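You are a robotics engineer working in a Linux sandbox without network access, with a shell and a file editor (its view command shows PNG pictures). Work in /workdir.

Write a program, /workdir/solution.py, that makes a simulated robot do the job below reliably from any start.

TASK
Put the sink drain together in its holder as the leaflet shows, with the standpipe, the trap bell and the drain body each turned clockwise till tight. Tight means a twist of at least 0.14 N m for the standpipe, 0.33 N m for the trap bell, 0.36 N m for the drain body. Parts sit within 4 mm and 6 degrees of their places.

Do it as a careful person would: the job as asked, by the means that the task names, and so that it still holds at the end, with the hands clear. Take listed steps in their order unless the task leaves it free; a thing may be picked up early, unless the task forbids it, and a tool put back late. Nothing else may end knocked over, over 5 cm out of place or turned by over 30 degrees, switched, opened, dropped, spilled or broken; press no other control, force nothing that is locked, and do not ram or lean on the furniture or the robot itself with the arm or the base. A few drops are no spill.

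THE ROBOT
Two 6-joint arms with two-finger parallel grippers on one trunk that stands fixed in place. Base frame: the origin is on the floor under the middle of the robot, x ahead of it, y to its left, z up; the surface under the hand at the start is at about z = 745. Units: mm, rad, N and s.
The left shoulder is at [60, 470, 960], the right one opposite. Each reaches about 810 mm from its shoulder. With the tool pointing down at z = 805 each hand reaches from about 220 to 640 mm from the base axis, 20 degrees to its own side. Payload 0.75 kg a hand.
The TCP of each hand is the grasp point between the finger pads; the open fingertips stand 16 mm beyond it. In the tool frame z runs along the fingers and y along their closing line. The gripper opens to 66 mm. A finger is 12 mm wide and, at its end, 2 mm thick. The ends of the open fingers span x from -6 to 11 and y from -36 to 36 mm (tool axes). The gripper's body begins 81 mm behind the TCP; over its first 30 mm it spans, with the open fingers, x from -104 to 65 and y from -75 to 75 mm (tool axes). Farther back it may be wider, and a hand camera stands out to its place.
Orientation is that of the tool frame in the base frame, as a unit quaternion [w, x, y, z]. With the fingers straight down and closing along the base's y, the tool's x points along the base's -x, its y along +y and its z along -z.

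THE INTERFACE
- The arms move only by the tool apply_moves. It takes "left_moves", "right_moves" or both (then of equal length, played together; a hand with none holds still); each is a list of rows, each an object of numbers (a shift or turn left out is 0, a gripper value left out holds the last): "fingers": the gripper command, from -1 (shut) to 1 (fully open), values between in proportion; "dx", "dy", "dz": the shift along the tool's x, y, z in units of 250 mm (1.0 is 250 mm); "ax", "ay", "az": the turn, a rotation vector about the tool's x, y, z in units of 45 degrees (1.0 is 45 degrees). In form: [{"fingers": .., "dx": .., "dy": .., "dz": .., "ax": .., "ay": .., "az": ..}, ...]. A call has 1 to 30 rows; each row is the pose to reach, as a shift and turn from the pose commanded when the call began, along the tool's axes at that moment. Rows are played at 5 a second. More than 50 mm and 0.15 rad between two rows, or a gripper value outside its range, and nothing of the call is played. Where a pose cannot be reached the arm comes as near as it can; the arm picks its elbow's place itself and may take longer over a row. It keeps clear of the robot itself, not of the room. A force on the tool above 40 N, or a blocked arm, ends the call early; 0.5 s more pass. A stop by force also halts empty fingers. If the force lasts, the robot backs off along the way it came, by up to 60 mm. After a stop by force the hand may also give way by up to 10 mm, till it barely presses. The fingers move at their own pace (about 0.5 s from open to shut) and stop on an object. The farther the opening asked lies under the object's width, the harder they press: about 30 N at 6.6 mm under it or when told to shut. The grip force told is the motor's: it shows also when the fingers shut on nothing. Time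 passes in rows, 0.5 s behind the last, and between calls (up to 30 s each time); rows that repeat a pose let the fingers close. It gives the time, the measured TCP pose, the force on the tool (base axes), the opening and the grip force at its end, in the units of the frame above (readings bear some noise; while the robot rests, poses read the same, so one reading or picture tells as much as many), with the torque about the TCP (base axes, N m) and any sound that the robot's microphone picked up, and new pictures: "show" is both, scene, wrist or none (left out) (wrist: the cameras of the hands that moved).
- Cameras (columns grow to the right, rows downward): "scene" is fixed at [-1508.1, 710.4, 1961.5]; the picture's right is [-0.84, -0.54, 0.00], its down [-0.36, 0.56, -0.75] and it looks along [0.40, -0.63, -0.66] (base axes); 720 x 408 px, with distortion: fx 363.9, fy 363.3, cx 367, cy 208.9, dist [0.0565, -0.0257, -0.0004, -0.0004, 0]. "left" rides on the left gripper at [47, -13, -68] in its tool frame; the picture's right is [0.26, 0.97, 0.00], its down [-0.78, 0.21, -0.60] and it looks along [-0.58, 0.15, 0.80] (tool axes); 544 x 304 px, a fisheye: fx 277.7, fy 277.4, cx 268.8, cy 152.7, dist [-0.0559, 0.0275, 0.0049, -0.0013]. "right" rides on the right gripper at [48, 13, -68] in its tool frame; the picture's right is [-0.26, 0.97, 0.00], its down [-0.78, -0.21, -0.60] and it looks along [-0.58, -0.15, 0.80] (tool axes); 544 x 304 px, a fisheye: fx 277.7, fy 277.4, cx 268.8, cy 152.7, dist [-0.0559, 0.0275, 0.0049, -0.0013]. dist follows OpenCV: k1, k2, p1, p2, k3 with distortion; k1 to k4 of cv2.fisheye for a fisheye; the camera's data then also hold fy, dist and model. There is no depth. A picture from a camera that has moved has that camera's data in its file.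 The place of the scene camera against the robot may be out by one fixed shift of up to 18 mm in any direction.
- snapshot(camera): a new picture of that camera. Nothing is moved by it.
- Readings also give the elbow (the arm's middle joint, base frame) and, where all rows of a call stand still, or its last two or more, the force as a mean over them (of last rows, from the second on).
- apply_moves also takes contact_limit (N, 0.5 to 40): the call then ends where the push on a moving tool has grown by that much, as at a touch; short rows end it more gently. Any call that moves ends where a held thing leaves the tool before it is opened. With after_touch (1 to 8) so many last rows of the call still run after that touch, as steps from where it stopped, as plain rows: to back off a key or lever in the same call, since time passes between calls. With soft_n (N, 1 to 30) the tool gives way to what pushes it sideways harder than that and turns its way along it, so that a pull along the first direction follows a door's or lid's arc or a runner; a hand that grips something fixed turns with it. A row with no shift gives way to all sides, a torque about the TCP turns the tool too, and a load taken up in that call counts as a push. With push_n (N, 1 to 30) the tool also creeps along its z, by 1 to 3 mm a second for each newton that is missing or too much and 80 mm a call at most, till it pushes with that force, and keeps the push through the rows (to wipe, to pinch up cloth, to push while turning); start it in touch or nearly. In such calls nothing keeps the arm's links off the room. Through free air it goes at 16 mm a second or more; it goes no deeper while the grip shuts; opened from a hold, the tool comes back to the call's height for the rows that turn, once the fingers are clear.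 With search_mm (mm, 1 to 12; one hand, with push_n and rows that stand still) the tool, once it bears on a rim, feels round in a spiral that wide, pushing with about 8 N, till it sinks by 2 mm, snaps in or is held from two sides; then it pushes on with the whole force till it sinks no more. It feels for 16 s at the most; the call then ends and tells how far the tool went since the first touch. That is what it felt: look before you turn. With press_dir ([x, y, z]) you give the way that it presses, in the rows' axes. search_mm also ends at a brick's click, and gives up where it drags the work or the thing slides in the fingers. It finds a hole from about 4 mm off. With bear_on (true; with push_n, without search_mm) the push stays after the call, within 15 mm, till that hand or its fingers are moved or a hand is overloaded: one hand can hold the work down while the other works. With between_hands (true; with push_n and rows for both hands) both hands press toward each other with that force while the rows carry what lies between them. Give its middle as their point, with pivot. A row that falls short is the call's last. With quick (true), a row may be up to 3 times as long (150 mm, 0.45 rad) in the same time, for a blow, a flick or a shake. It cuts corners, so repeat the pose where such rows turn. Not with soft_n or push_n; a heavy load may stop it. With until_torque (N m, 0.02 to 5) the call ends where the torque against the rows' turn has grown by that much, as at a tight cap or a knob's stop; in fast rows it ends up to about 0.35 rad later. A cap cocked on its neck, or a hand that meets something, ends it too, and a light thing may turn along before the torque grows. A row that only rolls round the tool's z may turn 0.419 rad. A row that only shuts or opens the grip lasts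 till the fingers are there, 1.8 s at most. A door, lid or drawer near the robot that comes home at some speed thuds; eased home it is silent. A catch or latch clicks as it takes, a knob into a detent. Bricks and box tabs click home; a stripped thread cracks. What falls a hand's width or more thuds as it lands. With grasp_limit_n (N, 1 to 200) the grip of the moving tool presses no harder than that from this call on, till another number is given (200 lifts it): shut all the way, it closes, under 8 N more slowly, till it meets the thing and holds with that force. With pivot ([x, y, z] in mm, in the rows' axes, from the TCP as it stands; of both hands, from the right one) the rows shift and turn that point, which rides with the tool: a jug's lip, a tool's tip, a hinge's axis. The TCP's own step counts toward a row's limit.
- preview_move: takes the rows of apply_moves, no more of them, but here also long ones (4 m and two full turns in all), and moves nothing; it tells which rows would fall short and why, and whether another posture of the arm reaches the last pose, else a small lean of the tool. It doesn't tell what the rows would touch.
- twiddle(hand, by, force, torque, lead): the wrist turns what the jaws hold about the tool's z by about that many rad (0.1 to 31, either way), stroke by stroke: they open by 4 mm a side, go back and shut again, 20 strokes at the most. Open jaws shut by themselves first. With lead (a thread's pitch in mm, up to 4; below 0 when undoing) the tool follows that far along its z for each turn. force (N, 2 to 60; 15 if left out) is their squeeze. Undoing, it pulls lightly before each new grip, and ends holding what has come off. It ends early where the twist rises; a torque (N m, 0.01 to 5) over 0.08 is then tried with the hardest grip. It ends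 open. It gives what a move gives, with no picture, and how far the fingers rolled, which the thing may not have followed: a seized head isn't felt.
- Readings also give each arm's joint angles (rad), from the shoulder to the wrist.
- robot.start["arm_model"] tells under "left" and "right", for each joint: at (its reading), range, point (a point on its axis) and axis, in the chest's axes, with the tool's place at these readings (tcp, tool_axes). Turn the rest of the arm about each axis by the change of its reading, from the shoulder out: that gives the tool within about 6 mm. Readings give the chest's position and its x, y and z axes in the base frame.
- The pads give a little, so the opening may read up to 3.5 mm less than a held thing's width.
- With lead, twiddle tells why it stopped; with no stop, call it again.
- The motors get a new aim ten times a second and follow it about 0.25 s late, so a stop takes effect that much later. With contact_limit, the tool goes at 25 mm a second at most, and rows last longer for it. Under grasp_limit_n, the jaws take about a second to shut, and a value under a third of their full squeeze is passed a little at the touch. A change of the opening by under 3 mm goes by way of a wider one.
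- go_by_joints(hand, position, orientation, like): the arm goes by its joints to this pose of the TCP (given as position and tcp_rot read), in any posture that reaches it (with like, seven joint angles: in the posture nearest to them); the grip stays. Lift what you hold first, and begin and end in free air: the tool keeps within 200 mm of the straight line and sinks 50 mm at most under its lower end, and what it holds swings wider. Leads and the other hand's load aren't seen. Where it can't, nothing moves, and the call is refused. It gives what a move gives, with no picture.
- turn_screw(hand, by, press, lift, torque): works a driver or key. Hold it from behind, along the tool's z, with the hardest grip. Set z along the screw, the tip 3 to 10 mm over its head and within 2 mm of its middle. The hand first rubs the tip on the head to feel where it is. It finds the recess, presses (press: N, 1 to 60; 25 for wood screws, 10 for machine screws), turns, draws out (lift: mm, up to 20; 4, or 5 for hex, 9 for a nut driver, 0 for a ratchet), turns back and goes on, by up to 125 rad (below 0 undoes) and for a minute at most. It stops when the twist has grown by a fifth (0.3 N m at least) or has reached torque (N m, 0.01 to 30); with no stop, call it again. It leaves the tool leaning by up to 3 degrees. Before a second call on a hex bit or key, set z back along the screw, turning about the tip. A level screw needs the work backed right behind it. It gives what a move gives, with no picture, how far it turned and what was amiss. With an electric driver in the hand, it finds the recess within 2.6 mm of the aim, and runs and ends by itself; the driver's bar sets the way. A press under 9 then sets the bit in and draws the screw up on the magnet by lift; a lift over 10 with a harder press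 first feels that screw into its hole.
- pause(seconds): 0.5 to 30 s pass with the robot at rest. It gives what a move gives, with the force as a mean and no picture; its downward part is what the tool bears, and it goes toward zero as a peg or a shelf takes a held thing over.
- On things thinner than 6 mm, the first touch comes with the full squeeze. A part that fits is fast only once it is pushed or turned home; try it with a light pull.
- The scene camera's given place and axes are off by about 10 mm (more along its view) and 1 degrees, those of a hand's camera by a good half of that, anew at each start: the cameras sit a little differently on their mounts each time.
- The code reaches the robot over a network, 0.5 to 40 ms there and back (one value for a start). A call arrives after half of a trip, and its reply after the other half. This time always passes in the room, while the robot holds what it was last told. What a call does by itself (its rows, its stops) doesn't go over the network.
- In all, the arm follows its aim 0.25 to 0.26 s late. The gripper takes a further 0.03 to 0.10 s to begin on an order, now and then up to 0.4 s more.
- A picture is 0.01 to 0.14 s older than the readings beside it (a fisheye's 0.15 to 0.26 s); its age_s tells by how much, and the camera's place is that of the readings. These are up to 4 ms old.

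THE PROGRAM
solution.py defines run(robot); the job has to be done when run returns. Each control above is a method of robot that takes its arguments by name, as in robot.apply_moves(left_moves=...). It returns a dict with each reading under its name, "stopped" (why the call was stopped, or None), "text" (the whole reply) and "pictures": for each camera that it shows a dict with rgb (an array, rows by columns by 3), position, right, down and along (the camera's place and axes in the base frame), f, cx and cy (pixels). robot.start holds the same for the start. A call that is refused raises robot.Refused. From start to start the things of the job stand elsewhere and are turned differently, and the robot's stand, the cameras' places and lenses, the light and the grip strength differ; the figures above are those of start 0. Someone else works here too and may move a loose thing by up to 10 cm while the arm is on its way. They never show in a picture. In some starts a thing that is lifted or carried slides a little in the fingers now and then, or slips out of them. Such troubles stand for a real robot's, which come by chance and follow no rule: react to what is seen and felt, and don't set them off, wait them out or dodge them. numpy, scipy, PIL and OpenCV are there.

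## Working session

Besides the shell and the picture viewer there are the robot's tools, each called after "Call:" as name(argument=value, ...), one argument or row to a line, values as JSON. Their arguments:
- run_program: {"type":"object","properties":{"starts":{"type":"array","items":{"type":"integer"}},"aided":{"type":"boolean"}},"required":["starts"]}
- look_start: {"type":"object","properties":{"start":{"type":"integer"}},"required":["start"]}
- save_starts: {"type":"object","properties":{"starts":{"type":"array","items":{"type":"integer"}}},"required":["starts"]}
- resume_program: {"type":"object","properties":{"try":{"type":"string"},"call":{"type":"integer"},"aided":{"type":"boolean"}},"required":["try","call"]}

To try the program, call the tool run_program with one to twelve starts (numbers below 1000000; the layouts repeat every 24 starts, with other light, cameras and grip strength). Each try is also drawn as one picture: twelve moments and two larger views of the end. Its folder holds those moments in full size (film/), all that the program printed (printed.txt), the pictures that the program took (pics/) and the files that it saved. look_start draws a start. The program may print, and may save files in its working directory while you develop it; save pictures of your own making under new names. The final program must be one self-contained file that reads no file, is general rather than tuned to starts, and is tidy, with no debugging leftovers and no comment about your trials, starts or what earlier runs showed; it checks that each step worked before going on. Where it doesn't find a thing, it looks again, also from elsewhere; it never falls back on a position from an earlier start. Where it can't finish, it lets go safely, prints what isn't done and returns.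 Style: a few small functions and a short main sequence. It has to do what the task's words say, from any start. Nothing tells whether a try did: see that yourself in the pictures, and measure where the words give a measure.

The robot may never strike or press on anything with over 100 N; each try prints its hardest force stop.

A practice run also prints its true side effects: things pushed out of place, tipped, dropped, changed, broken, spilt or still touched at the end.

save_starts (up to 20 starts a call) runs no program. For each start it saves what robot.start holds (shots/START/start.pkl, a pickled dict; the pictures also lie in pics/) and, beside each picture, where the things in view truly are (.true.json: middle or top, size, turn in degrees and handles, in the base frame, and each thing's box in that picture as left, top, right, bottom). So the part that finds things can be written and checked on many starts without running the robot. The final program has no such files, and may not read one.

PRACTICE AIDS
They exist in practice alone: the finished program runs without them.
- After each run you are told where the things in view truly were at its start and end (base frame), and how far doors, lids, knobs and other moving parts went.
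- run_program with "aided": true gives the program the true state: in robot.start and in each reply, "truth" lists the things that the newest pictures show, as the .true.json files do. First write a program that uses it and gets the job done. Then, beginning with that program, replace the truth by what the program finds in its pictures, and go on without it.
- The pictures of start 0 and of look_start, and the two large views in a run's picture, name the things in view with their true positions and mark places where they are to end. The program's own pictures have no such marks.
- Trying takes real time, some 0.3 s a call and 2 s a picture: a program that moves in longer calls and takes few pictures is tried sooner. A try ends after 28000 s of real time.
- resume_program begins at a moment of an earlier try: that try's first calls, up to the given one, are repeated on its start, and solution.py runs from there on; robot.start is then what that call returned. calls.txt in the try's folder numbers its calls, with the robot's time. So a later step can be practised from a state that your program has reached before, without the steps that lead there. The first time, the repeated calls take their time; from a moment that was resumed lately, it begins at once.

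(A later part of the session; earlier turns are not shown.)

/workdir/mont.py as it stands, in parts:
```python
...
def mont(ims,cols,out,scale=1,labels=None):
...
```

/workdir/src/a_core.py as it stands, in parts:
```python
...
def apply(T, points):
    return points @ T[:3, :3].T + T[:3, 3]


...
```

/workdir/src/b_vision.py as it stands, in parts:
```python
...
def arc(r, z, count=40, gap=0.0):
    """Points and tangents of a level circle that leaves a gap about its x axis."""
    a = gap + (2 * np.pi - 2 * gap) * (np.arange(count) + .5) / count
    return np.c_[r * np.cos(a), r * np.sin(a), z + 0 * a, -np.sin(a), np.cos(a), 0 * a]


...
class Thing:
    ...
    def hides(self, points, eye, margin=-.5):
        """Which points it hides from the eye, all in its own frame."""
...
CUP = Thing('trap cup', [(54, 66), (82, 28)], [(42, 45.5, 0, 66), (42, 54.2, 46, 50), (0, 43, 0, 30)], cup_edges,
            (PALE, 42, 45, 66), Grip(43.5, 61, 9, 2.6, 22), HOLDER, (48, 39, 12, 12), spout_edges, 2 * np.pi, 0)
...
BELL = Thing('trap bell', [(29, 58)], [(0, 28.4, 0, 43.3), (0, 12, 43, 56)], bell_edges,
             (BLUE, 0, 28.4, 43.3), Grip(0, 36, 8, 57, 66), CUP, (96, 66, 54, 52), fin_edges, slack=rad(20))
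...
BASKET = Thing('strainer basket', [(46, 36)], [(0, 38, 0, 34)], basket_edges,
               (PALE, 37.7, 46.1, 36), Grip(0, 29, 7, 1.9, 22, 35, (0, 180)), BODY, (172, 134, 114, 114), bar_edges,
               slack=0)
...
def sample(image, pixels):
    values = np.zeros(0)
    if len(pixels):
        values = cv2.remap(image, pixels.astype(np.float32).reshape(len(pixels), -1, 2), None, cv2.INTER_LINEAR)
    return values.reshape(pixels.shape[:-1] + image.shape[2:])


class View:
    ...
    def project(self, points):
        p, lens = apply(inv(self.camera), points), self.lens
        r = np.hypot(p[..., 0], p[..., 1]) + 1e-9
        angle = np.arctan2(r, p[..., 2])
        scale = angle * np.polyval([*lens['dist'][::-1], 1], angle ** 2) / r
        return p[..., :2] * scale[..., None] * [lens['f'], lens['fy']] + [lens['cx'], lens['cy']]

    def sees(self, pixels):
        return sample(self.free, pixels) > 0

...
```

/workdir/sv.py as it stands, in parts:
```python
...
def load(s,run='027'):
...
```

```bash
cd /workdir; cat src/c_calib.py src/d_plan.py src/y_dev.py src/z_log.py; cat sv.py
```

```text
# ---------------------------------------------------------------- calibration

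def viewpoint(arm, target, distance, swing=0.0, lean=0.0, roll=0.0, floor=TABLE):
    """A tool pose that shows the target just ahead of the fingertips, as near to the asked one as the arm allows."""
    for share, farther in product((1, .6, .3, 0), range(0, 130, 10)):
        for extra in rad([0, 5, 10, 15, 20, 25, 30, 35, 40, 45, 50, -5, -10, -15, -20, -25, -30]):
            R = leaning(bearing(arm, target) + share * swing, lean + extra) @ rot_z(roll)
            T = pose(R, target - R @ ([48, 0, -68] + (distance + farther) * np.array([-.47, 0, .88])))
            if arm.model.inverse(T, 595) is not None:
                if apply(T, hand_points(66))[:, 2].min() > floor:
                    return T
                break
    raise Failure(f'the {arm.side} hand cannot look at {target.round()}')


def spot_holder(view, holder, guess, reach):
    """Searches round a guess for the wooden holder and fits its pose as this view sees it."""
    grid = np.mgrid[-reach:reach + 1:4, -reach:reach + 1:4, 0:1].reshape(3, -1).T
    ring = view.project(apply(guess, arc(55, 33.5, 16, .5)[:, :3]) + grid[:, None])
    r, g, b = np.moveaxis(sample(view.image, ring), -1, 0)
    wooden = ((r > 1.35 * b + 10) & (g > 1.15 * b) & (r > .98 * g)).mean(1)
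    fits = []
    grid = grid[wooden > max(.4, wooden.max() - .3)]
    if len(grid):
        points, normals = view.outline(holder, shift(*grid.mean(0)) @ guess)
        for height in (-15, 0, 15):
            middle = guess[:3, 3] + grid
            toward = view.camera[:3, 3] - middle
            moves = grid + toward * height / toward[:, 2:]
            score = view.agreement(view.project(apply(guess, points) + moves[:, None]), normals, 2).mean(1)
            T = shift(*moves[score.argmax()]) @ guess
            fits.append(fit(holder, T, [view], [30, 30, 30, .1, .1, .1], spans=(10, 8, 6, 5, 4, 3, 3, 2, 2)))
    good = [f for f in fits if f.count > 90 and f.quality > .65]
    return max(good, key=lambda f: f.quality, default=None)


class Calibration:
    """Finds the holder's place and both arms' errors from views of the holder."""
    SLACK = np.diag(np.square([.4, .4, .4, .002, .002, .002]))

    def __init__(self, arms, holder):
        self.arms, self.holder, self.sightings = arms, holder, []
        self.state = np.zeros(39)

    def unpack(self, state):
        models = {arm: Linkage(arm.side, errors * Linkage.SPREAD) for arm, errors in zip(self.arms, state[3:].reshape(2, 18))}
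        return models, shift(490 + 100 * state[0], 100 * state[1], TABLE) @ spin(.2 * state[2] - np.pi / 2)

    def misses(self, state):
        models, holder = self.unpack(state)
        misses = [state]
        for view, seen, weight in self.sightings:
            model = models[view.arm]
            misses.append(weight @ to_vec(inv(model.forward(view.q) @ view.arm.camera @ model.mount @ seen) @ holder))
        return np.concatenate(misses)

    def add(self, view, found):
        weight = np.linalg.cholesky(inv(2 * inv(found.information) + self.SLACK)).T
        self.sightings.append((view, inv(view.camera) @ found.pose, weight))
        self.state = least_squares(self.misses, self.state, loss='soft_l1', f_scale=2, max_nfev=12).x
        models, self.holder.pose = self.unpack(self.state)
        view.arm.model = models[view.arm]
        for arm in self.arms:
            if arm.model is not arm.nominal:
                arm.model = models[arm]


VIEWPOINTS = [(300, 0, 5, 0), (250, 0, 30, 0), (200, -60, 10, 0), (200, -35, 22, 60), (190, 0, 0, 110),
              (190, 0, 25, 80), (200, 60, 10, 0), (200, 35, 22, -60), (190, 0, 0, -110), (190, 0, 25, -80)]


def parking(arm):
    return pose(leaning(0, 0), [320, arm.model.shoulder[1] * .9, 1030])


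def calibrate(arms, holder):
    """Each hand looks at the holder from many sides, keeping above all parts."""
    calibration, views = Calibration(arms, holder), []
    for arm in arms:
        arm.swing(parking(arm), width=66)
    for arm in arms:
        count = 0
        for distance, *angles in VIEWPOINTS:
            guess = calibration.unpack(calibration.state)[1]
            T = viewpoint(arm, guess[:3, 3] + [0, 0, 20], distance, *rad(angles), floor=TABLE + 120)
            arm.swing(T)
            views.append(arm.look())
            found = spot_holder(views[-1], holder, guess, 160 if holder.pose is None else 70 if count < 2 else 20)
            log('holder', arm.side, T[:3, 3], found and (found.quality, found.count, to_vec(inv(guess) @ found.pose) * [1, 1, 1, 57, 57, 57]))
            if found:
                calibration.add(views[-1], found)
                count += 1
        arm.swing(parking(arm))
        if count < 5:
            raise Failure(f'the {arm.side} hand does not find the holder')
    log('calib', holder.pose[:3, 3], np.degrees(yaw_of(holder.pose)), calibration.state[3:].reshape(2, 18), np.std(calibration.misses(calibration.state)[39:]))
    return views


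def overview(arms):
    """Pictures of the whole table from high up."""
    views = []
    for arm in arms:
        for share in (.8, .47, .13):
            arm.swing(pose(leaning(0, rad(-8)), [290, share * arm.model.shoulder[1], 1070]), width=66)
            views.append(arm.look())
        arm.swing(parking(arm))
    return views

# ---------------------------------------------------------------- planning

def block(xs, ys, zs):
    return np.array([(x, y, z) for x in xs for y in ys for z in zs], float)


GRIPPER = np.vstack([block((-28, 0, 32), np.linspace(-75, 75, 9), (-76, -108)),
                     block((45, 65), (-30, -10, 10, 30), (-58, -76, -95)),
                     block((-104, -75, -50), (-22, 0, 22), (-92, -130)),
                     block((-30, 30), (-30, 30), (-140, -180, -220))])


def hand_points(width):
    finger = np.linspace(FINGER[:4], FINGER[4:8], 5).reshape(-1, 3)
    finger = np.vstack([finger, FINGER[8:]]) + [0, width / 2, 0]
    return np.vstack([GRIPPER, finger, finger * [1, -1, 1]])


def bearing(arm, point):
    return np.arctan2(*(point - arm.model.shoulder)[1::-1])
def draw(view, items, S=2):
    I = cv2.resize(view.lens['rgb'][:, :, ::-1], None, fx=S, fy=S, interpolation=cv2.INTER_CUBIC)
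    for thing, T in items:
        p, px, n = view.outline(thing, T)
        off, c = view.snap(px, n, 2)
        for u, o, w in zip(px, off, c):
            cv2.circle(I, tuple(np.round(((u + .5) * S - .5) * 16).astype(int)), 16, (0, 255, 0) if abs(o) < 1 and w > .2 else (0, 0, 255), -1, cv2.LINE_AA, 4)
    return cv2.rotate(I, cv2.ROTATE_180)
DEV = dict(pic=0, robot=None, arms=None)
def show(tag, views, *items):
    for view in views:
        DEV['pic'] += 1
        name = 'd%03d_%s_%s' % (DEV['pic'], tag.replace(' ', '_'), view.arm.side[0])
        cv2.imwrite(name + '.jpg', draw(view, items), [1, 85])
        if hasattr(view, 'call'):
            DEV.setdefault('shown', []).append((name, view.call, view.arm.side, view.camera, np.packbits(view.free), [(t.name, T) for t, T in items], {t.name: t.pose for t in known()}))
def deg(v): return v * [1, 1, 1, 57.3, 57.3, 57.3]
def truth(reply, *parts):
    return [(t['name'][-4:], t['centre'], t['yaw'], t['tilt'], t['foot_top_z'][0]) for t in reply.get('truth', []) if t['name'] in [p.name for p in parts]]
class Counting:
    def __init__(s, robot): s.r = robot; s.n = 0; s.start = robot.start; s.Refused = robot.Refused; DEV['robot'] = s
    def __getattr__(s, k):
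        f = getattr(s.r, k)
        def g(**kw):
            s.n += 1
            o = f(**kw)
            for l in o['text'].split('\n'):
                if any(w in l for w in ('sound', 'heard', 'click', 'thud', 'crack')): log('SOUND', s.n, l)
            return o
        return g
def checkpoint(tag, arms, **extra):
    r = arms[0].robot
    A = [dict({k: v for k, v in a.__dict__.items() if k not in ('robot', 'reply', 'model', 'nominal')}, model=a.model.__dict__) for a in arms]
    log('CHECKPOINT', tag, r.n)
    pickle.dump((r.n, A, [t.pose for t in (HOLDER, REST, *PARTS)], dict(extra, tag=tag)), open('ck_%s_%d.pkl' % (tag.replace(' ', '_'), r.n), 'wb'))
def restore(robot):
    robot.n, A, P, extra = pickle.loads(bytes.fromhex(CKPT))
    arms = []
    for d in A:
        a = Arm.__new__(Arm); a.__dict__.update(d); a.robot = robot; a.nominal = Linkage(a.side)
        a.model = Linkage(a.side); a.model.__dict__.update(d['model']); a.reply = robot.start; arms.append(a)
    for t, p in zip((HOLDER, REST, *PARTS), P): t.pose = p
    return arms, extra
_look = Arm.look
def _counted_look(self):
    v = _look(self); v.call = getattr(self.robot, 'n', 0); return v
Arm.look = _counted_look
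import pickle
np.set_printoptions(precision=2, suppress=True, linewidth=170, legacy='1.25')
LOGFILE = [None]
def log(*a):
    def f(x):
        if isinstance(x, (tuple, list)): return '(' + ' '.join(f(y) for y in x) + ')'
        return '%.2f' % x if isinstance(x, (float, np.floating)) else str(x)
    print(*[f(x) for x in a], flush=True, file=LOGFILE[0])
from dev import *
import lay
LAY=lay.layouts()
LAY[4]['drain body']['centre'][:2]=[456,-216]
HOLD={0:(440,-10),1:(540,-60),2:(490,40),3:(540,-10),4:(440,-10),5:(540,90),6:(440,-110),7:(490,-10),8:(490,-60),9:(490,40),10:(490,-10),11:(490,40)}
def load(s,run='027'):
    V,A,H=pickle.load(open(f'runs/{run}_start{s}/views.pkl','rb'));arms={}
    for side,m,cam in A:
        a=Arm.__new__(Arm);a.side=side;a.nominal=Linkage(side);a.model=Linkage(side);a.model.__dict__.update(m);a.camera=cam;arms[side]=a
    out=[]
    for side,q,w,lens,c in V:
        a=arms[side];a.q=q;a.width=w;out.append(View(a,lens))
    W=H@inv(shift(*HOLD[s%24],TABLE)@spin(-np.pi/2));T={}
    for n,t in LAY[s%24].items():
        P=pose(rot_z(rad(t['yaw'])),t['centre'][:2]+[t['foot_top_z'][0]])
        T[n]=W@(P@shift(-14) if n=='trap cup' else P)
    T['holder']=H
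    return out,list(arms.values()),T
```

```bash
cd /workdir; cat src_old/d_plan.py; cat exp.py
```

```text
# ---------------------------------------------------------------- planning

def block(xs, ys, zs):
    return np.array([(x, y, z) for x in xs for y in ys for z in zs], float)


GRIPPER = np.vstack([block((-28, 0, 32), np.linspace(-75, 75, 9), (-76, -108)),
                     block((45, 65), (-30, -10, 10, 30), (-58, -76, -95)),
                     block((-104, -75, -50), (-22, 0, 22), (-92, -130)),
                     block((-30, 30), (-30, 30), (-140, -180, -220))])


def hand_points(width):
    finger = np.linspace(FINGER[:4], FINGER[4:8], 5).reshape(-1, 3)
    finger = np.vstack([finger, FINGER[8:]]) + [0, width / 2, 0]
    return np.vstack([GRIPPER, finger, finger * [1, -1, 1]])


def clearance(points, things):
    """The least distance from the points to the things, each taken as a solid cylinder."""
    least = 100.0
    for thing in things:
        if thing.pose is not None:
            p = apply(inv(thing.pose), points.reshape(-1, 3))
            for radius, top in BULK[thing.name]:
                least = min(least, np.maximum(norm(p[:, :2], axis=1) - radius, p[:, 2] - top).min())
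    return least


BULK = {'holder': [(62, 34), (100, 11)], 'trap cup': [(54, 66), (82, 32)], 'standpipe': [(17, 44)],
        'trap bell': [(29, 58)], 'gasket': [(55, 5), (70, 0)], 'drain body': [(60, 95)],
        'strainer basket': [(46, 36)], 'splash guard': [(46, 8), (10, 27)]}


def bearing(arm, point):
    return np.arctan2(*(point - arm.model.shoulder)[1::-1])


def grasp_pose(part, middle, heading, lean, side):
    """The tool pose that holds an upright part from a heading, on its left (1) or right (-1) rim."""
    radius, height, along = part.grip[:3]
    R = leaning(heading, lean)
    return pose(R, middle + rot_z(heading) @ [0, side * radius, height] - R @ [3, 0, along])


def raised(arm, T, z):
    """The pose lifted to a height, and drawn toward the shoulder if that is needed to reach it."""
    T = shift(z=max(0, z - T[2, 3])) @ T
    wrist = T[:3, 3] - arm.model.hand * T[:3, 2] - arm.model.shoulder
    over = max(0, norm(wrist[:2]) - np.sqrt(600 ** 2 - wrist[2] ** 2))
    return shift(*(-over * wrist[:2] / norm(wrist[:2]))) @ T


def travel(arm, T, things, load=None, width=None):
    """Goes up, across and down to a pose, as low as leaves room above the things."""
    points = hand_points(max(arm.width, width or 0))
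    if load is not None:
        points = np.vstack([points, load])
    here, options = arm.model.forward(arm.goal), []
    for z in np.arange(min(here[2, 3], T[2, 3]), 1040, 15):
        ends = raised(arm, here, z), raised(arm, T, z)
        a, b = (arm.model.inverse(end, 604.5) for end in ends)
        if a is not None and b is not None:
            swept = np.array([apply(arm.model.forward(q), points) for q in np.linspace(a, b, 25)])
            options.append((min(clearance(swept, things), swept[..., 2].min() - TABLE, 22), -z, ends))
            if options[-1][0] >= 22:
                break
    if not options:
        raise Failure(f'the {arm.side} arm finds no way to {T[:3, 3].round()}')
    start, end = max(options, key=lambda option: option[:2])[2]
    if norm(start - here) > 1:
        arm.line(start, 15)
    if arm.drifted:
        arm.reset()
    arm.swing(end, width=width)
    if norm(end - T) > 1:
        arm.line(T, 15)


def room(arm, T, part, things, rise):
    """How comfortable a grasp pose is: what is left of reach and of clearance; None if it is impossible."""
    above = shift(z=rise) @ T
    if arm.model.inverse(T, 601) is None or arm.model.inverse(above, 602) is None:
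        return None
    points = apply(T, hand_points(part.grip[4]))
    gap = min(clearance(points, things), points[:len(GRIPPER), 2].min() - TABLE)
    spare = 602 - norm(above[:3, 3] - arm.model.hand * above[:3, 2] - arm.model.shoulder)
    return None if gap < 3 else min(gap, 25) + .6 * min(spare, 20)


def plan_grasp(arms, part, goal, things):
    """The best way to take a part to its goal: arm, heading at the part, heading at the goal, lean, side."""
    others = [t for t in things if t is not part]
    loose = [t for t in others if t.pose is not None and norm(t.pose[:2, 3] - goal[:2, 3]) > 20]
    keyed, plans = part.name in ('trap cup', 'strainer basket'), []
    for arm in arms:
        for lean in rad(np.arange(15, 56, 5)):
            for side in (1, -1) if part.grip[0] else (0,):
                def rate(T, heading, around, rise):
                    return room(arm, grasp_pose(part, T[:3, 3], heading, lean, side), part, around, rise)
                sweep = rad(np.arange(-80, 81, 10))
                takes = bearing(arm, part.pose[:3, 3]) + sweep
                if part.name == 'strainer basket':
                    takes = yaw_of(part.pose) + np.array([0, np.pi])
                if part.name == 'gasket':
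                    takes = np.array([yaw_of(part.pose) + k * np.pi / 2 + d for k in range(4) for d in rad([-12, 0, 12] if k % 2 else [-30, -15, 0, 15, 30])])
                takes = [(r - 4 * abs(wrap(h - bearing(arm, part.pose[:3, 3]))), h) for h in takes if (r := rate(part.pose, h, others, 30)) is not None]
                if not keyed and takes:
                    takes = [max(takes)]
                for ease, take in takes:
                    puts = [take + yaw_of(goal) - yaw_of(part.pose)] if keyed else bearing(arm, goal[:3, 3]) + sweep
                    if part.name == 'strainer basket':
                        puts.append(puts[0] + np.pi)
                    for put in puts:
                        if (r := rate(goal, put, loose, 40)) is not None:
                            plans.append((ease + r - 4 * abs(wrap(put - bearing(arm, goal[:3, 3]))) - 30 * abs(lean - .45), arm, take, put, lean, side))
    if not plans:
        raise Failure(f'no hand can take the {part.name} to its place')
    return max(plans, key=lambda plan: plan[0])[1:]


def observe(obs, target, things, items, tag, dist=230, lean=20, swing=0):
    T = viewpoint(obs, target, dist, rad(swing), rad(lean))
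    travel(obs, T, things, width=66)
    v = obs.look(); show(tag, v, items); return v
def pick(arms, part, goal, things):
    arm, take, put, lean, side = plan_grasp(arms, part, goal, things)
    log(part.name, arm.side, np.degrees([take, put, lean]), side)
    others = [t for t in things if t is not part]
    travel(arm, viewpoint(arm, part.pose[:3, 3] + [0, 0, part.grip[1]*.7], 180, take - bearing(arm, part.pose[:3, 3]), 0.2), things, width=66)
    v = arm.look(); P = truth_pose(arm.robot, part.name, arm.reply)
    if P is None or norm(P[:3, 3] - part.pose[:3, 3]) > 5:
        log('moved', P); 
        if P is None:
            park(arm); arm.look(); P = truth_pose(arm.robot, part.name, arm.reply)
        part.pose = P; return pick(arms, part, goal, things)
    f = fit(part, part.pose, [v], [10, 10, 1, .004, .004, 1e-4], [t for t in others if t.pose is not None])
    log(' seen', f.quality, f.count, deg(to_vec(inv(part.pose) @ f.pose))); 
    part.pose = pose(part.pose[:3, :3], f.pose[:3, 3])
    G = grasp_pose(part, part.pose[:3, 3], take, lean, side)
    travel(arm, shift(z=25) @ G, others, width=part.grip[4]); arm.settle(shift(z=25) @ G)
    v = arm.look(); P = truth_pose(arm.robot, part.name, arm.reply); show('above', v, [(part, part.pose)])
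    if P is None or norm(P[:3, 3] - part.pose[:3, 3]) > 5:
        log('moved', P); 
        if P is None:
            park(arm); arm.look(); P = truth_pose(arm.robot, part.name, arm.reply)
        part.pose = P; return pick(arms, part, goal, things)
    arm.line(G, 6); arm.settle(G)
    log(' at', deg(to_vec(inv(G) @ arm.tool)))
    held = inv(arm.tool) @ part.pose
    arm.fingers(0); log(' shut', arm.width, arm.reply[arm.side + '_grip_force'], deg(to_vec(inv(G) @ arm.tool)))
    arm.line(shift(z=25) @ G, 8)
    v = arm.look(); f = fit(part, arm.tool @ held, [v], [3, 3, 3, .06, .06, .001]); show('held', v, [(part, f.pose)])
    log(' held', arm.width, f.quality, f.count, deg(to_vec(inv(arm.tool @ held) @ f.pose)))
    part.pose = None
    return arm, inv(arm.tool) @ f.pose, put - take

def inhand(arm, part, held, tag='held'):
    v = arm.look(); T0 = arm.tool @ held
    fs = [fit(part, shift(z=-d) @ T0, [v], [3, 3, 3, .06, .06, .001], spans=(10, 7, 5, 4, 3, 2, 2)) for d in (0, 3, 6, 9)]
    f = max(fs, key=lambda f: f.quality); show(tag, v, [(part, f.pose)])
    log(' held', arm.width, f.quality, f.count, deg(to_vec(inv(T0) @ f.pose)))
    return inv(arm.tool) @ f.pose
def bring(arms, part, things, up):
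    holder = things[0]
    goal = holder.pose @ shift(z=part.seat); y0 = yaw_of(part.pose)
    arm, held, turn = pick(arms, part, goal, things)
    goal = pose(rot_z(y0 + turn), goal[:3, 3])
    load = apply(held, arc(BULK[part.name][0][0], 0, 12)[:, :3])
    T = shift(z=up) @ goal @ inv(held)
    travel(arm, T, things, load); arm.settle(T)
    held = inhand(arm, part, held)
    arm.settle(shift(z=up) @ goal @ inv(held))
    return arm, held, goal
def lower(arm, held, goal, up, to=-8, *names):
    for z in range(up - 4, to - 1, -4):
        arm.line(shift(z=z) @ goal @ inv(held), 4, free=False, hold=1)
        log(' down', z, deg(to_vec(inv(goal) @ arm.tool @ held)), arm.reply[arm.side + '_ft_force'], tr(arm, *names) if names else '')
def twist(arm, axis):
    M = np.array(arm.reply[arm.side + '_moment']); F = np.array(arm.reply[arm.side + '_ft_force'])
    return M[2] + np.cross((arm.tool[:3, 3] - axis) / 1000, F)[2], M @ arm.tool[:3, 2]
def stroke(arm, axis, angle, step=10, sink=0):
    T0 = arm.model.forward(arm.goal); M0 = arm.tool
    for a in np.arange(step, angle + .1, step):
        W = shift(*axis) @ spin(-rad(a)) @ shift(*-axis) @ shift(z=-sink * a / 360)
        arm.line(W @ T0, free=False, hold=1)
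        D = arm.tool @ inv(W @ M0)
        log('  ', a, apply(D, axis) - axis + [0, 0, -sink * a / 360], np.degrees(to_vec(D)[3:]), twist(arm, axis), arm.reply[arm.side + '_ft_force'], arm.width)
def tr(arm, *names):
    r = arm.robot.snapshot(camera=arm.side)
    return [(t['name'][-4:], t['centre'], t['yaw'], t['tilt'], t['foot_top_z'][0]) for t in r['truth'] if t['name'] in names]
def stroke2(arm, axis, angle, name, step=20, sink=0, every=1, **opt):
    T0 = arm.model.forward(arm.goal); M0 = arm.tool
    for k, a in enumerate(np.arange(step, angle + .1, step)):
        W = shift(*axis) @ spin(-rad(a)) @ shift(*-axis) @ shift(z=-sink * a / 360)
        W0 = [shift(*axis) @ spin(-rad(b)) @ shift(*-axis) @ shift(z=-sink * b / 360) for b in np.linspace(a - step, a, int(step / 4) + 1)[1:]]
        ok = arm.follow([arm.solve(w @ T0) for w in W0], free=False, hold=1, **opt)
        D = arm.tool @ inv(W @ M0)
        log('  ', a, apply(D, axis) - axis + [0, 0, -sink * a / 360], np.degrees(to_vec(D)[3:]), twist(arm, axis), arm.reply[arm.side + '_ft_force'], arm.width, tr(arm, name) if (k + 1) % every == 0 else '')
        if not ok: return
def turn(arm, axis, angle, sink, **opt):
    T0 = arm.model.forward(arm.goal); M0 = arm.tool
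    W = [shift(*axis) @ spin(-b) @ shift(*-axis) @ shift(z=-sink * b / 2 / np.pi) for b in np.linspace(0, angle, 28)[1:]]
    ok = arm.follow([arm.solve(w @ T0) for w in W], free=False, hold=2, **opt)
    D = arm.tool @ inv(M0)
    log('  turned', ok, apply(D, axis) - axis, np.degrees(to_vec(D)[3:]), twist(arm, axis), arm.reply[arm.side + '_ft_force'], arm.width)
    return ok
def orbit(arm, axis, angle, sink=0, **opt):
    T0 = arm.model.forward(arm.goal)
    n = max(2, int(abs(angle) / rad(4.5)))
    return arm.follow([arm.solve(shift(*axis) @ spin(b) @ shift(*-axis) @ shift(z=sink * b / 2 / np.pi) @ T0) for b in np.linspace(0, angle, n + 1)[1:]], **opt)
def report(arm, axis, G, *names):
    D = arm.tool @ inv(G); C = arm.model.forward(arm.goal) @ inv(G)
    log('  %.0f' % np.degrees(yaw_of(C)), apply(D, axis) - axis, np.degrees(to_vec(inv(C) @ D)[3:]), twist(arm, axis), arm.reply[arm.side + '_ft_force'], arm.width, tr(arm, *names))
def span(arm, part, centre, lean, side):
    h = bearing(arm, centre) + side * np.arctan2(part.grip[0], 200 * np.sin(lean))
    ok = lambda a: arm.model.inverse(grasp_pose(part, centre, h + rad(a), lean, side), 600) is not None
    ends = []
    for s in (1, -1):
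        a = 0
        while a < 70 and ok(s * (a + 5)): a += 5
        ends.append(h + s * rad(a))
    return ends
def offs(arm, held, goal, name, up, offsets, press=-5):
    for d in offsets:
        g = shift(*d) @ goal
        arm.line(shift(z=up + 6) @ arm.tool if arm.tool[2,3] < (shift(z=up)@g@inv(held))[2,3]-2 else arm.tool, 5)
        arm.settle(shift(z=up) @ g @ inv(held), .6)
        log('off', d, tr(arm, name, 'trap cup'))
        arm.line(shift(z=press) @ g @ inv(held), 2, free=False)
        log('   down', (arm.tool @ held)[:3, 3] - goal[:3, 3], arm.reply[arm.side + '_ft_force'], tr(arm, name, 'trap cup'))
        if (arm.tool @ held)[2, 3] - goal[2, 3] > 2.5:
            for r in (2, 4):
                arm.follow([arm.solve(shift(r * np.cos(a), r * np.sin(a), press) @ g @ inv(held)) for a in np.arange(0, 6.3, .45)]+[arm.solve(shift(z=press) @ g @ inv(held))], free=False)
                log('   wiggle', r, (arm.tool @ held)[:3, 3] - goal[:3, 3], arm.reply[arm.side + '_ft_force'], tr(arm, name, 'trap cup'))
                if (arm.tool @ held)[2, 3] - goal[2, 3] < 2.5: break
        arm.goal = arm.q
```

```bash
cd /workdir; cat lay.py keys.py det.py; cat mont.py lastpics.sh; cat m.py; ls runs | tail -20
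```

```text
import json,glob
def layouts():
    out={}
    for s in range(12):
        d={}
        for f in glob.glob(f'shots/{s}/pics/*.true.json'):
            for t in json.load(open(f))['things']: d[t['name']]=t
        out[s]=d
    return out
if __name__=='__main__':
    for s,d in layouts().items():
        print(s,' '.join('%s(%d,%d,%d)'%(n.split()[-1][:5],*d[n]['centre'][:2],d[n]['yaw']) for n in ['valve plate','trap cup','standpipe','trap bell','gasket','drain body','strainer basket','splash guard','leaflet'] if n in d), [ (n,d[n]['centre'],d[n]['size']) for n in d if n not in ['valve plate','trap cup','standpipe','trap bell','gasket','drain body','strainer basket','splash guard','leaflet','gasket rest'] ] if s<3 else '')
from sv import *
from mont import mont
import os
def fitted():
    if os.path.exists('fitted.pkl'): return pickle.load(open('fitted.pkl','rb'))
    out=[]
    for s in range(12):
        V,A,T=load(s);th=make_things()
        for t in th:t.pose=T[t.name]
        for t in th[1:]:
            for i,v in enumerate(V):
                if s==4 and t.name=='drain body' and i>5: continue
                d=norm(v.camera[:3,3]-t.pose[:3,3])
                p,n=v.outline(t,t.pose);px=v.project(apply(t.pose,p))
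                if d>430 or v.sees(px).mean()<.9: continue
                f=fit(t,t.pose,[v],[4,4,.5,.002,.002,1e-5],th)
                if f.quality>.6: out.append((s,i,t.name,f.pose,d,f.quality))
    pickle.dump(out,open('fitted.pkl','wb'));return out
if __name__=='__main__':
    F=fitted();D={s:load(s)[0] for s in range(12)}
    import collections;print(collections.Counter(f[2] for f in F))
    def avg(name,ax,ay,org,n=400,k=4,cond=lambda e:True):
        a,b=np.meshgrid((np.arange(n)-n/2)/k,(n/2-np.arange(n))/k);P=np.array(org)+a[...,None]*np.array(ax)+b[...,None]*np.array(ay)
        S=W=0;c=0
        for s,i,nm,T,d,q in F:
            v=D[s][i]
            if nm!=name or not cond((inv(T)@v.camera)[:3,3]): continue
            px=v.project(apply(T,P));I=sample(v.image,px);w=v.sees(px)[...,None]*1.
            S=S+I/I.mean()*w;W=W+w;c+=1
        I=np.clip(S/(W+1e-6)*120,0,255)[:,:,::-1].astype(np.uint8).copy()
        for g in range(-5,6):
            for h in range(-5,6): cv2.circle(I,(n//2+g*n//10,n//2+h*n//10),1 if g or h else 3,(0,0,255),-1)
        cv2.putText(I,f'{name} {org} n{c} step{n/10/k}',(4,14),0,.45,(0,255,255),1);return I
    X,Y,Z=np.eye(3)
    mont([avg('trap cup',X,Y,(50,0,15)),avg('trap cup',Y,Z,(82,0,20),cond=lambda e:e[0]>150),avg('trap cup',X,Y,(0,0,45)),
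      avg('trap bell',X,Y,(0,0,58)),avg('strainer basket',X,Y,(0,0,36)),avg('gasket',X,Y,(0,0,0),k=2)],3,'v/a.png',1.2)
from sv import *
import time
GREY=(1/3,1/3,1/3)
FACE={'trap cup':(GREY,42,45,66),'standpipe':(GREY,12.2,16.3,44),'trap bell':((-1,0,1),0,28.4,43.3),'gasket':((1,-1,0),47,54.3,17),
'drain body':(GREY,48.4,60,95),'strainer basket':(GREY,37.7,46.1,36),'splash guard':((-1/3,-1/3,-1/3),0,45.3,7.3)}
def ringmap(name,views,centre,reach):
    tint,inner,outer,z=FACE[name]
    nx,ny=(np.array(reach)+outer+6).astype(int)//2
    grid=np.moveaxis(np.mgrid[-nx:nx+1,-ny:ny+1,0:1][...,0],0,-1)*2.+[*centre,TABLE+z]
    k=np.mgrid[-33:34,-33:34]*2.;r=np.hypot(*k)+1e-6
    ring=sum(s*np.exp(-((r-R)/1.5)**2)/R for s,R in ((1,inner),(-1,outer)) if R);ring/=abs(ring).sum()
    total=seen=0
    for v in views:
        px=v.project(grid);ok=cv2.erode(v.sees(px).astype(np.float32),np.ones((3,3)))
        f=cv2.GaussianBlur(sample(np.log(v.image+12)@np.float32(tint),px),(0,0),.6)
        g=np.array(np.gradient(f));g*=ok/(norm(g,axis=0)+.06)
        total=total+sum(cv2.filter2D(g[i],-1,ring*k[i]/r) for i in (0,1))
        seen=seen+cv2.filter2D(ok,-1,abs(ring))
    return total/(seen+.6),grid
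def peaks(S,grid,n=4):
    S=S.copy();out=[]
    for _ in range(n):
        i=np.unravel_index(S.argmax(),S.shape);out.append((S[i],grid[i][:2]))
        S[norm(grid[...,:2]-grid[i][:2],axis=-1)<25]=-1
    return out
if __name__=='__main__':
  for s in range(12):
    V,A,T=load(s);th=make_things();row=[];t0=time.time()
    for t in th[1:]:
        S,g=ringmap(t.name,V[:6],T['holder'][:2,3]+[15,-20],(245,450))
        P=peaks(S,g);e=[norm(p-T[t.name][:2,3]) for _,p in P];k=int(np.argmin(e))
        row.append('%s %d:%.2f/%.2f e%.1f'%(t.name[-4:],k,P[k][0],max(P[j][0] for j in range(4) if j!=k),e[k]))
    print(s,' | '.join(row),'%.1fs'%(time.time()-t0))
import sys,cv2,numpy as np
def mont(ims,cols,out,scale=1,labels=None):
    ims=[cv2.imread(i) if isinstance(i,str) else i for i in ims]
    ims=[cv2.resize(i,None,fx=scale,fy=scale,interpolation=cv2.INTER_CUBIC) for i in ims]
    h=max(i.shape[0] for i in ims);w=max(i.shape[1] for i in ims)
    rows=(len(ims)+cols-1)//cols
    M=np.zeros((rows*h,cols*w,3),np.uint8)
    for k,i in enumerate(ims):
        if labels: cv2.putText(i,str(labels[k]),(4,14),0,0.5,(0,255,255),1)
        M[k//cols*h:k//cols*h+i.shape[0],k%cols*w:k%cols*w+i.shape[1]]=i
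    cv2.imwrite(out,M)
if __name__=='__main__':
    fs=sys.argv[4:]
    mont(fs,int(sys.argv[2]),sys.argv[1],float(sys.argv[3]),[f.split('/')[-1][:-4] for f in fs])
#!/bin/bash
d=$(ls -d runs/*/ | tail -1); [ -n "$3" ] && d=$3; python3 mont.py v/a.png ${1:-3} ${2:-0.6} $d/d*.jpg; ls $d/*.pkl 2>/dev/null
def run(robot):
    arms=[Arm(robot,'left'),Arm(robot,'right')];things=make_things();holder=things[0]
    views=calibrate(arms,holder)
    ov=overview(arms)
    for v in views: v.place()
    truth={}
    for a in arms:
        pass
    pickle.dump(([(v.arm.side,v.q,v.width,{k:x for k,x in v.lens.items()},v.camera) for v in ov+views],[(a.side,a.model.__dict__,a.camera) for a in arms],holder.pose),open('views.pkl','wb'))
019_start0
020_start0
021_start0
022_start0
023_start0
024_start0
025_start0
026_start0
027_start0
027_start1
027_start10
027_start11
027_start2
027_start3
027_start4
027_start5
027_start6
027_start7
027_start8
027_start9
```

```bash
cd /workdir; cat > t.py <<'E'
from sv import *
from mont import mont
ims=[]
for part in (CUP,BASKET,BELL):
  for s in range(12):
    V,A,T=load(s);P=T[part.name]
    best=None
    for i,v in enumerate(V):
        c=v.project(apply(P,arc(60 if part is CUP else 40,30,12)[:,:3]))
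        if v.sees(c).all():
            d=norm(v.camera[:3,3]-P[:3,3])
            if best is None or d<best[0]: best=(d,v,c)
    d,v,c=best;m=c.mean(0);r=np.ptp(c,axis=0).max()*.85
    M=np.array([[-100/r,0,100+m[0]*100/r],[0,-100/r,100+m[1]*100/r]])
    I=cv2.warpAffine(v.lens['rgb'][:,:,::-1],M,(200,200),flags=cv2.INTER_CUBIC);cv2.putText(I,'%d %d'%(s,d),(3,12),0,.4,(0,255,255));ims.append(I)
mont(ims,8,'v/a.png',1)
E
python3 t.py
```

```text
(no output)
```

View /workdir/v/a.png

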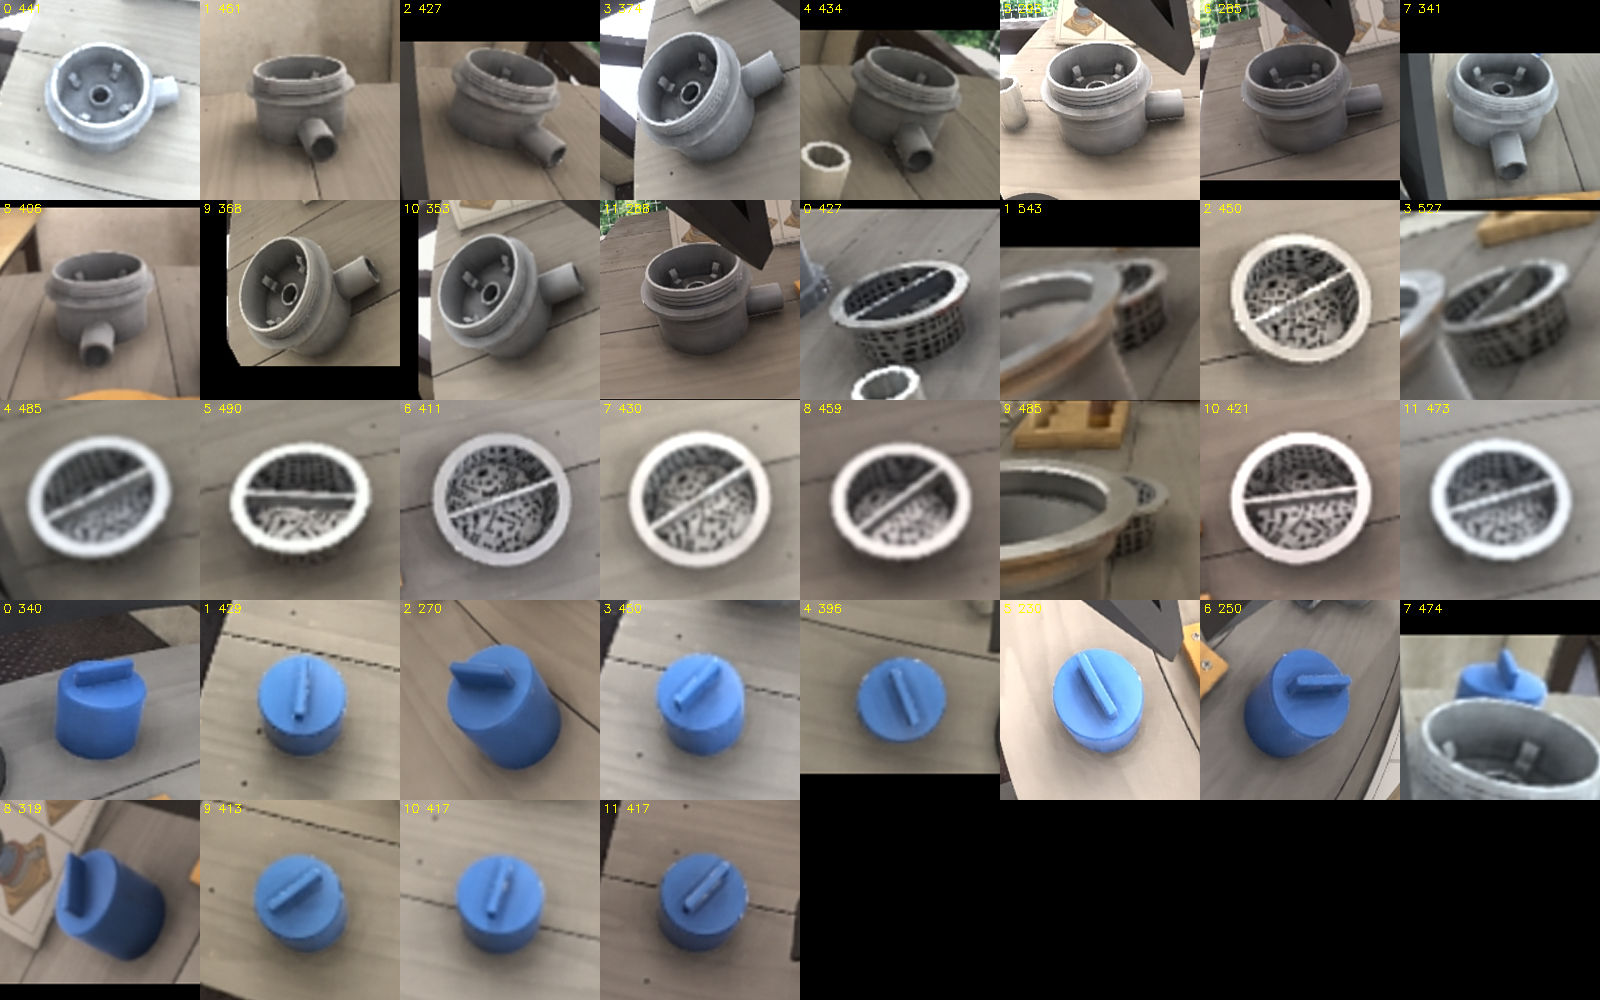

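```bash
cd /workdir; cat > t.py <<'E'
from sv import *
from mont import mont
F=pickle.load(open('fitted.pkl','rb'));D={s:load(s)[0] for s in range(12)}
def avg(part,ax,ay,org,n=400,k=4,cond=lambda e:True,hide=True):
    a,b=np.meshgrid((np.arange(n)-n/2)/k,(n/2-np.arange(n))/k);P=np.array(org)+a[...,None]*np.array(ax)+b[...,None]*np.array(ay)
    S=W=0;c=0
    for s,i,nm,T,d,q in F:
        v=D[s][i];e=(inv(T)@v.camera)[:3,3]
        if nm!=part.name or not cond(e): continue
        px=v.project(apply(T,P));I=sample(v.image,px);w=v.sees(px)*1.
        if hide: w=w*~part.hides(P.reshape(-1,3),e).reshape(n,n)
        w=w[...,None]
        S=S+I/I.mean()*w;W=W+w;c+=1
    I=np.clip(S/(W+1e-6)*120,0,255)[:,:,::-1].astype(np.uint8).copy()
    for g in range(-5,6):
        for h in range(-5,6): cv2.circle(I,(n//2+g*n//10,n//2+h*n//10),1 if g or h else 3,(0,0,255),-1)
    cv2.putText(I,f'{part.name} {org} n{c} step{n/10/k}',(4,14),0,.45,(0,255,255),1);return I
X,Y,Z=np.eye(3)
mont([avg(CUP,X,Y,(0,0,z),hide=True) for z in (36,42,48,54)]+[avg(CUP,X,Y,(50,0,z),hide=True) for z in (14,27)]+[avg(CUP,Y,Z,(82,0,20),cond=lambda e:e[0]>150),avg(CUP,X,Z,(60,0,20),cond=lambda e:abs(e[1])>e[2]*.9,hide=False)],4,'v/a.png',1)
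E
python3 t.py
```

```text
(no output)
```

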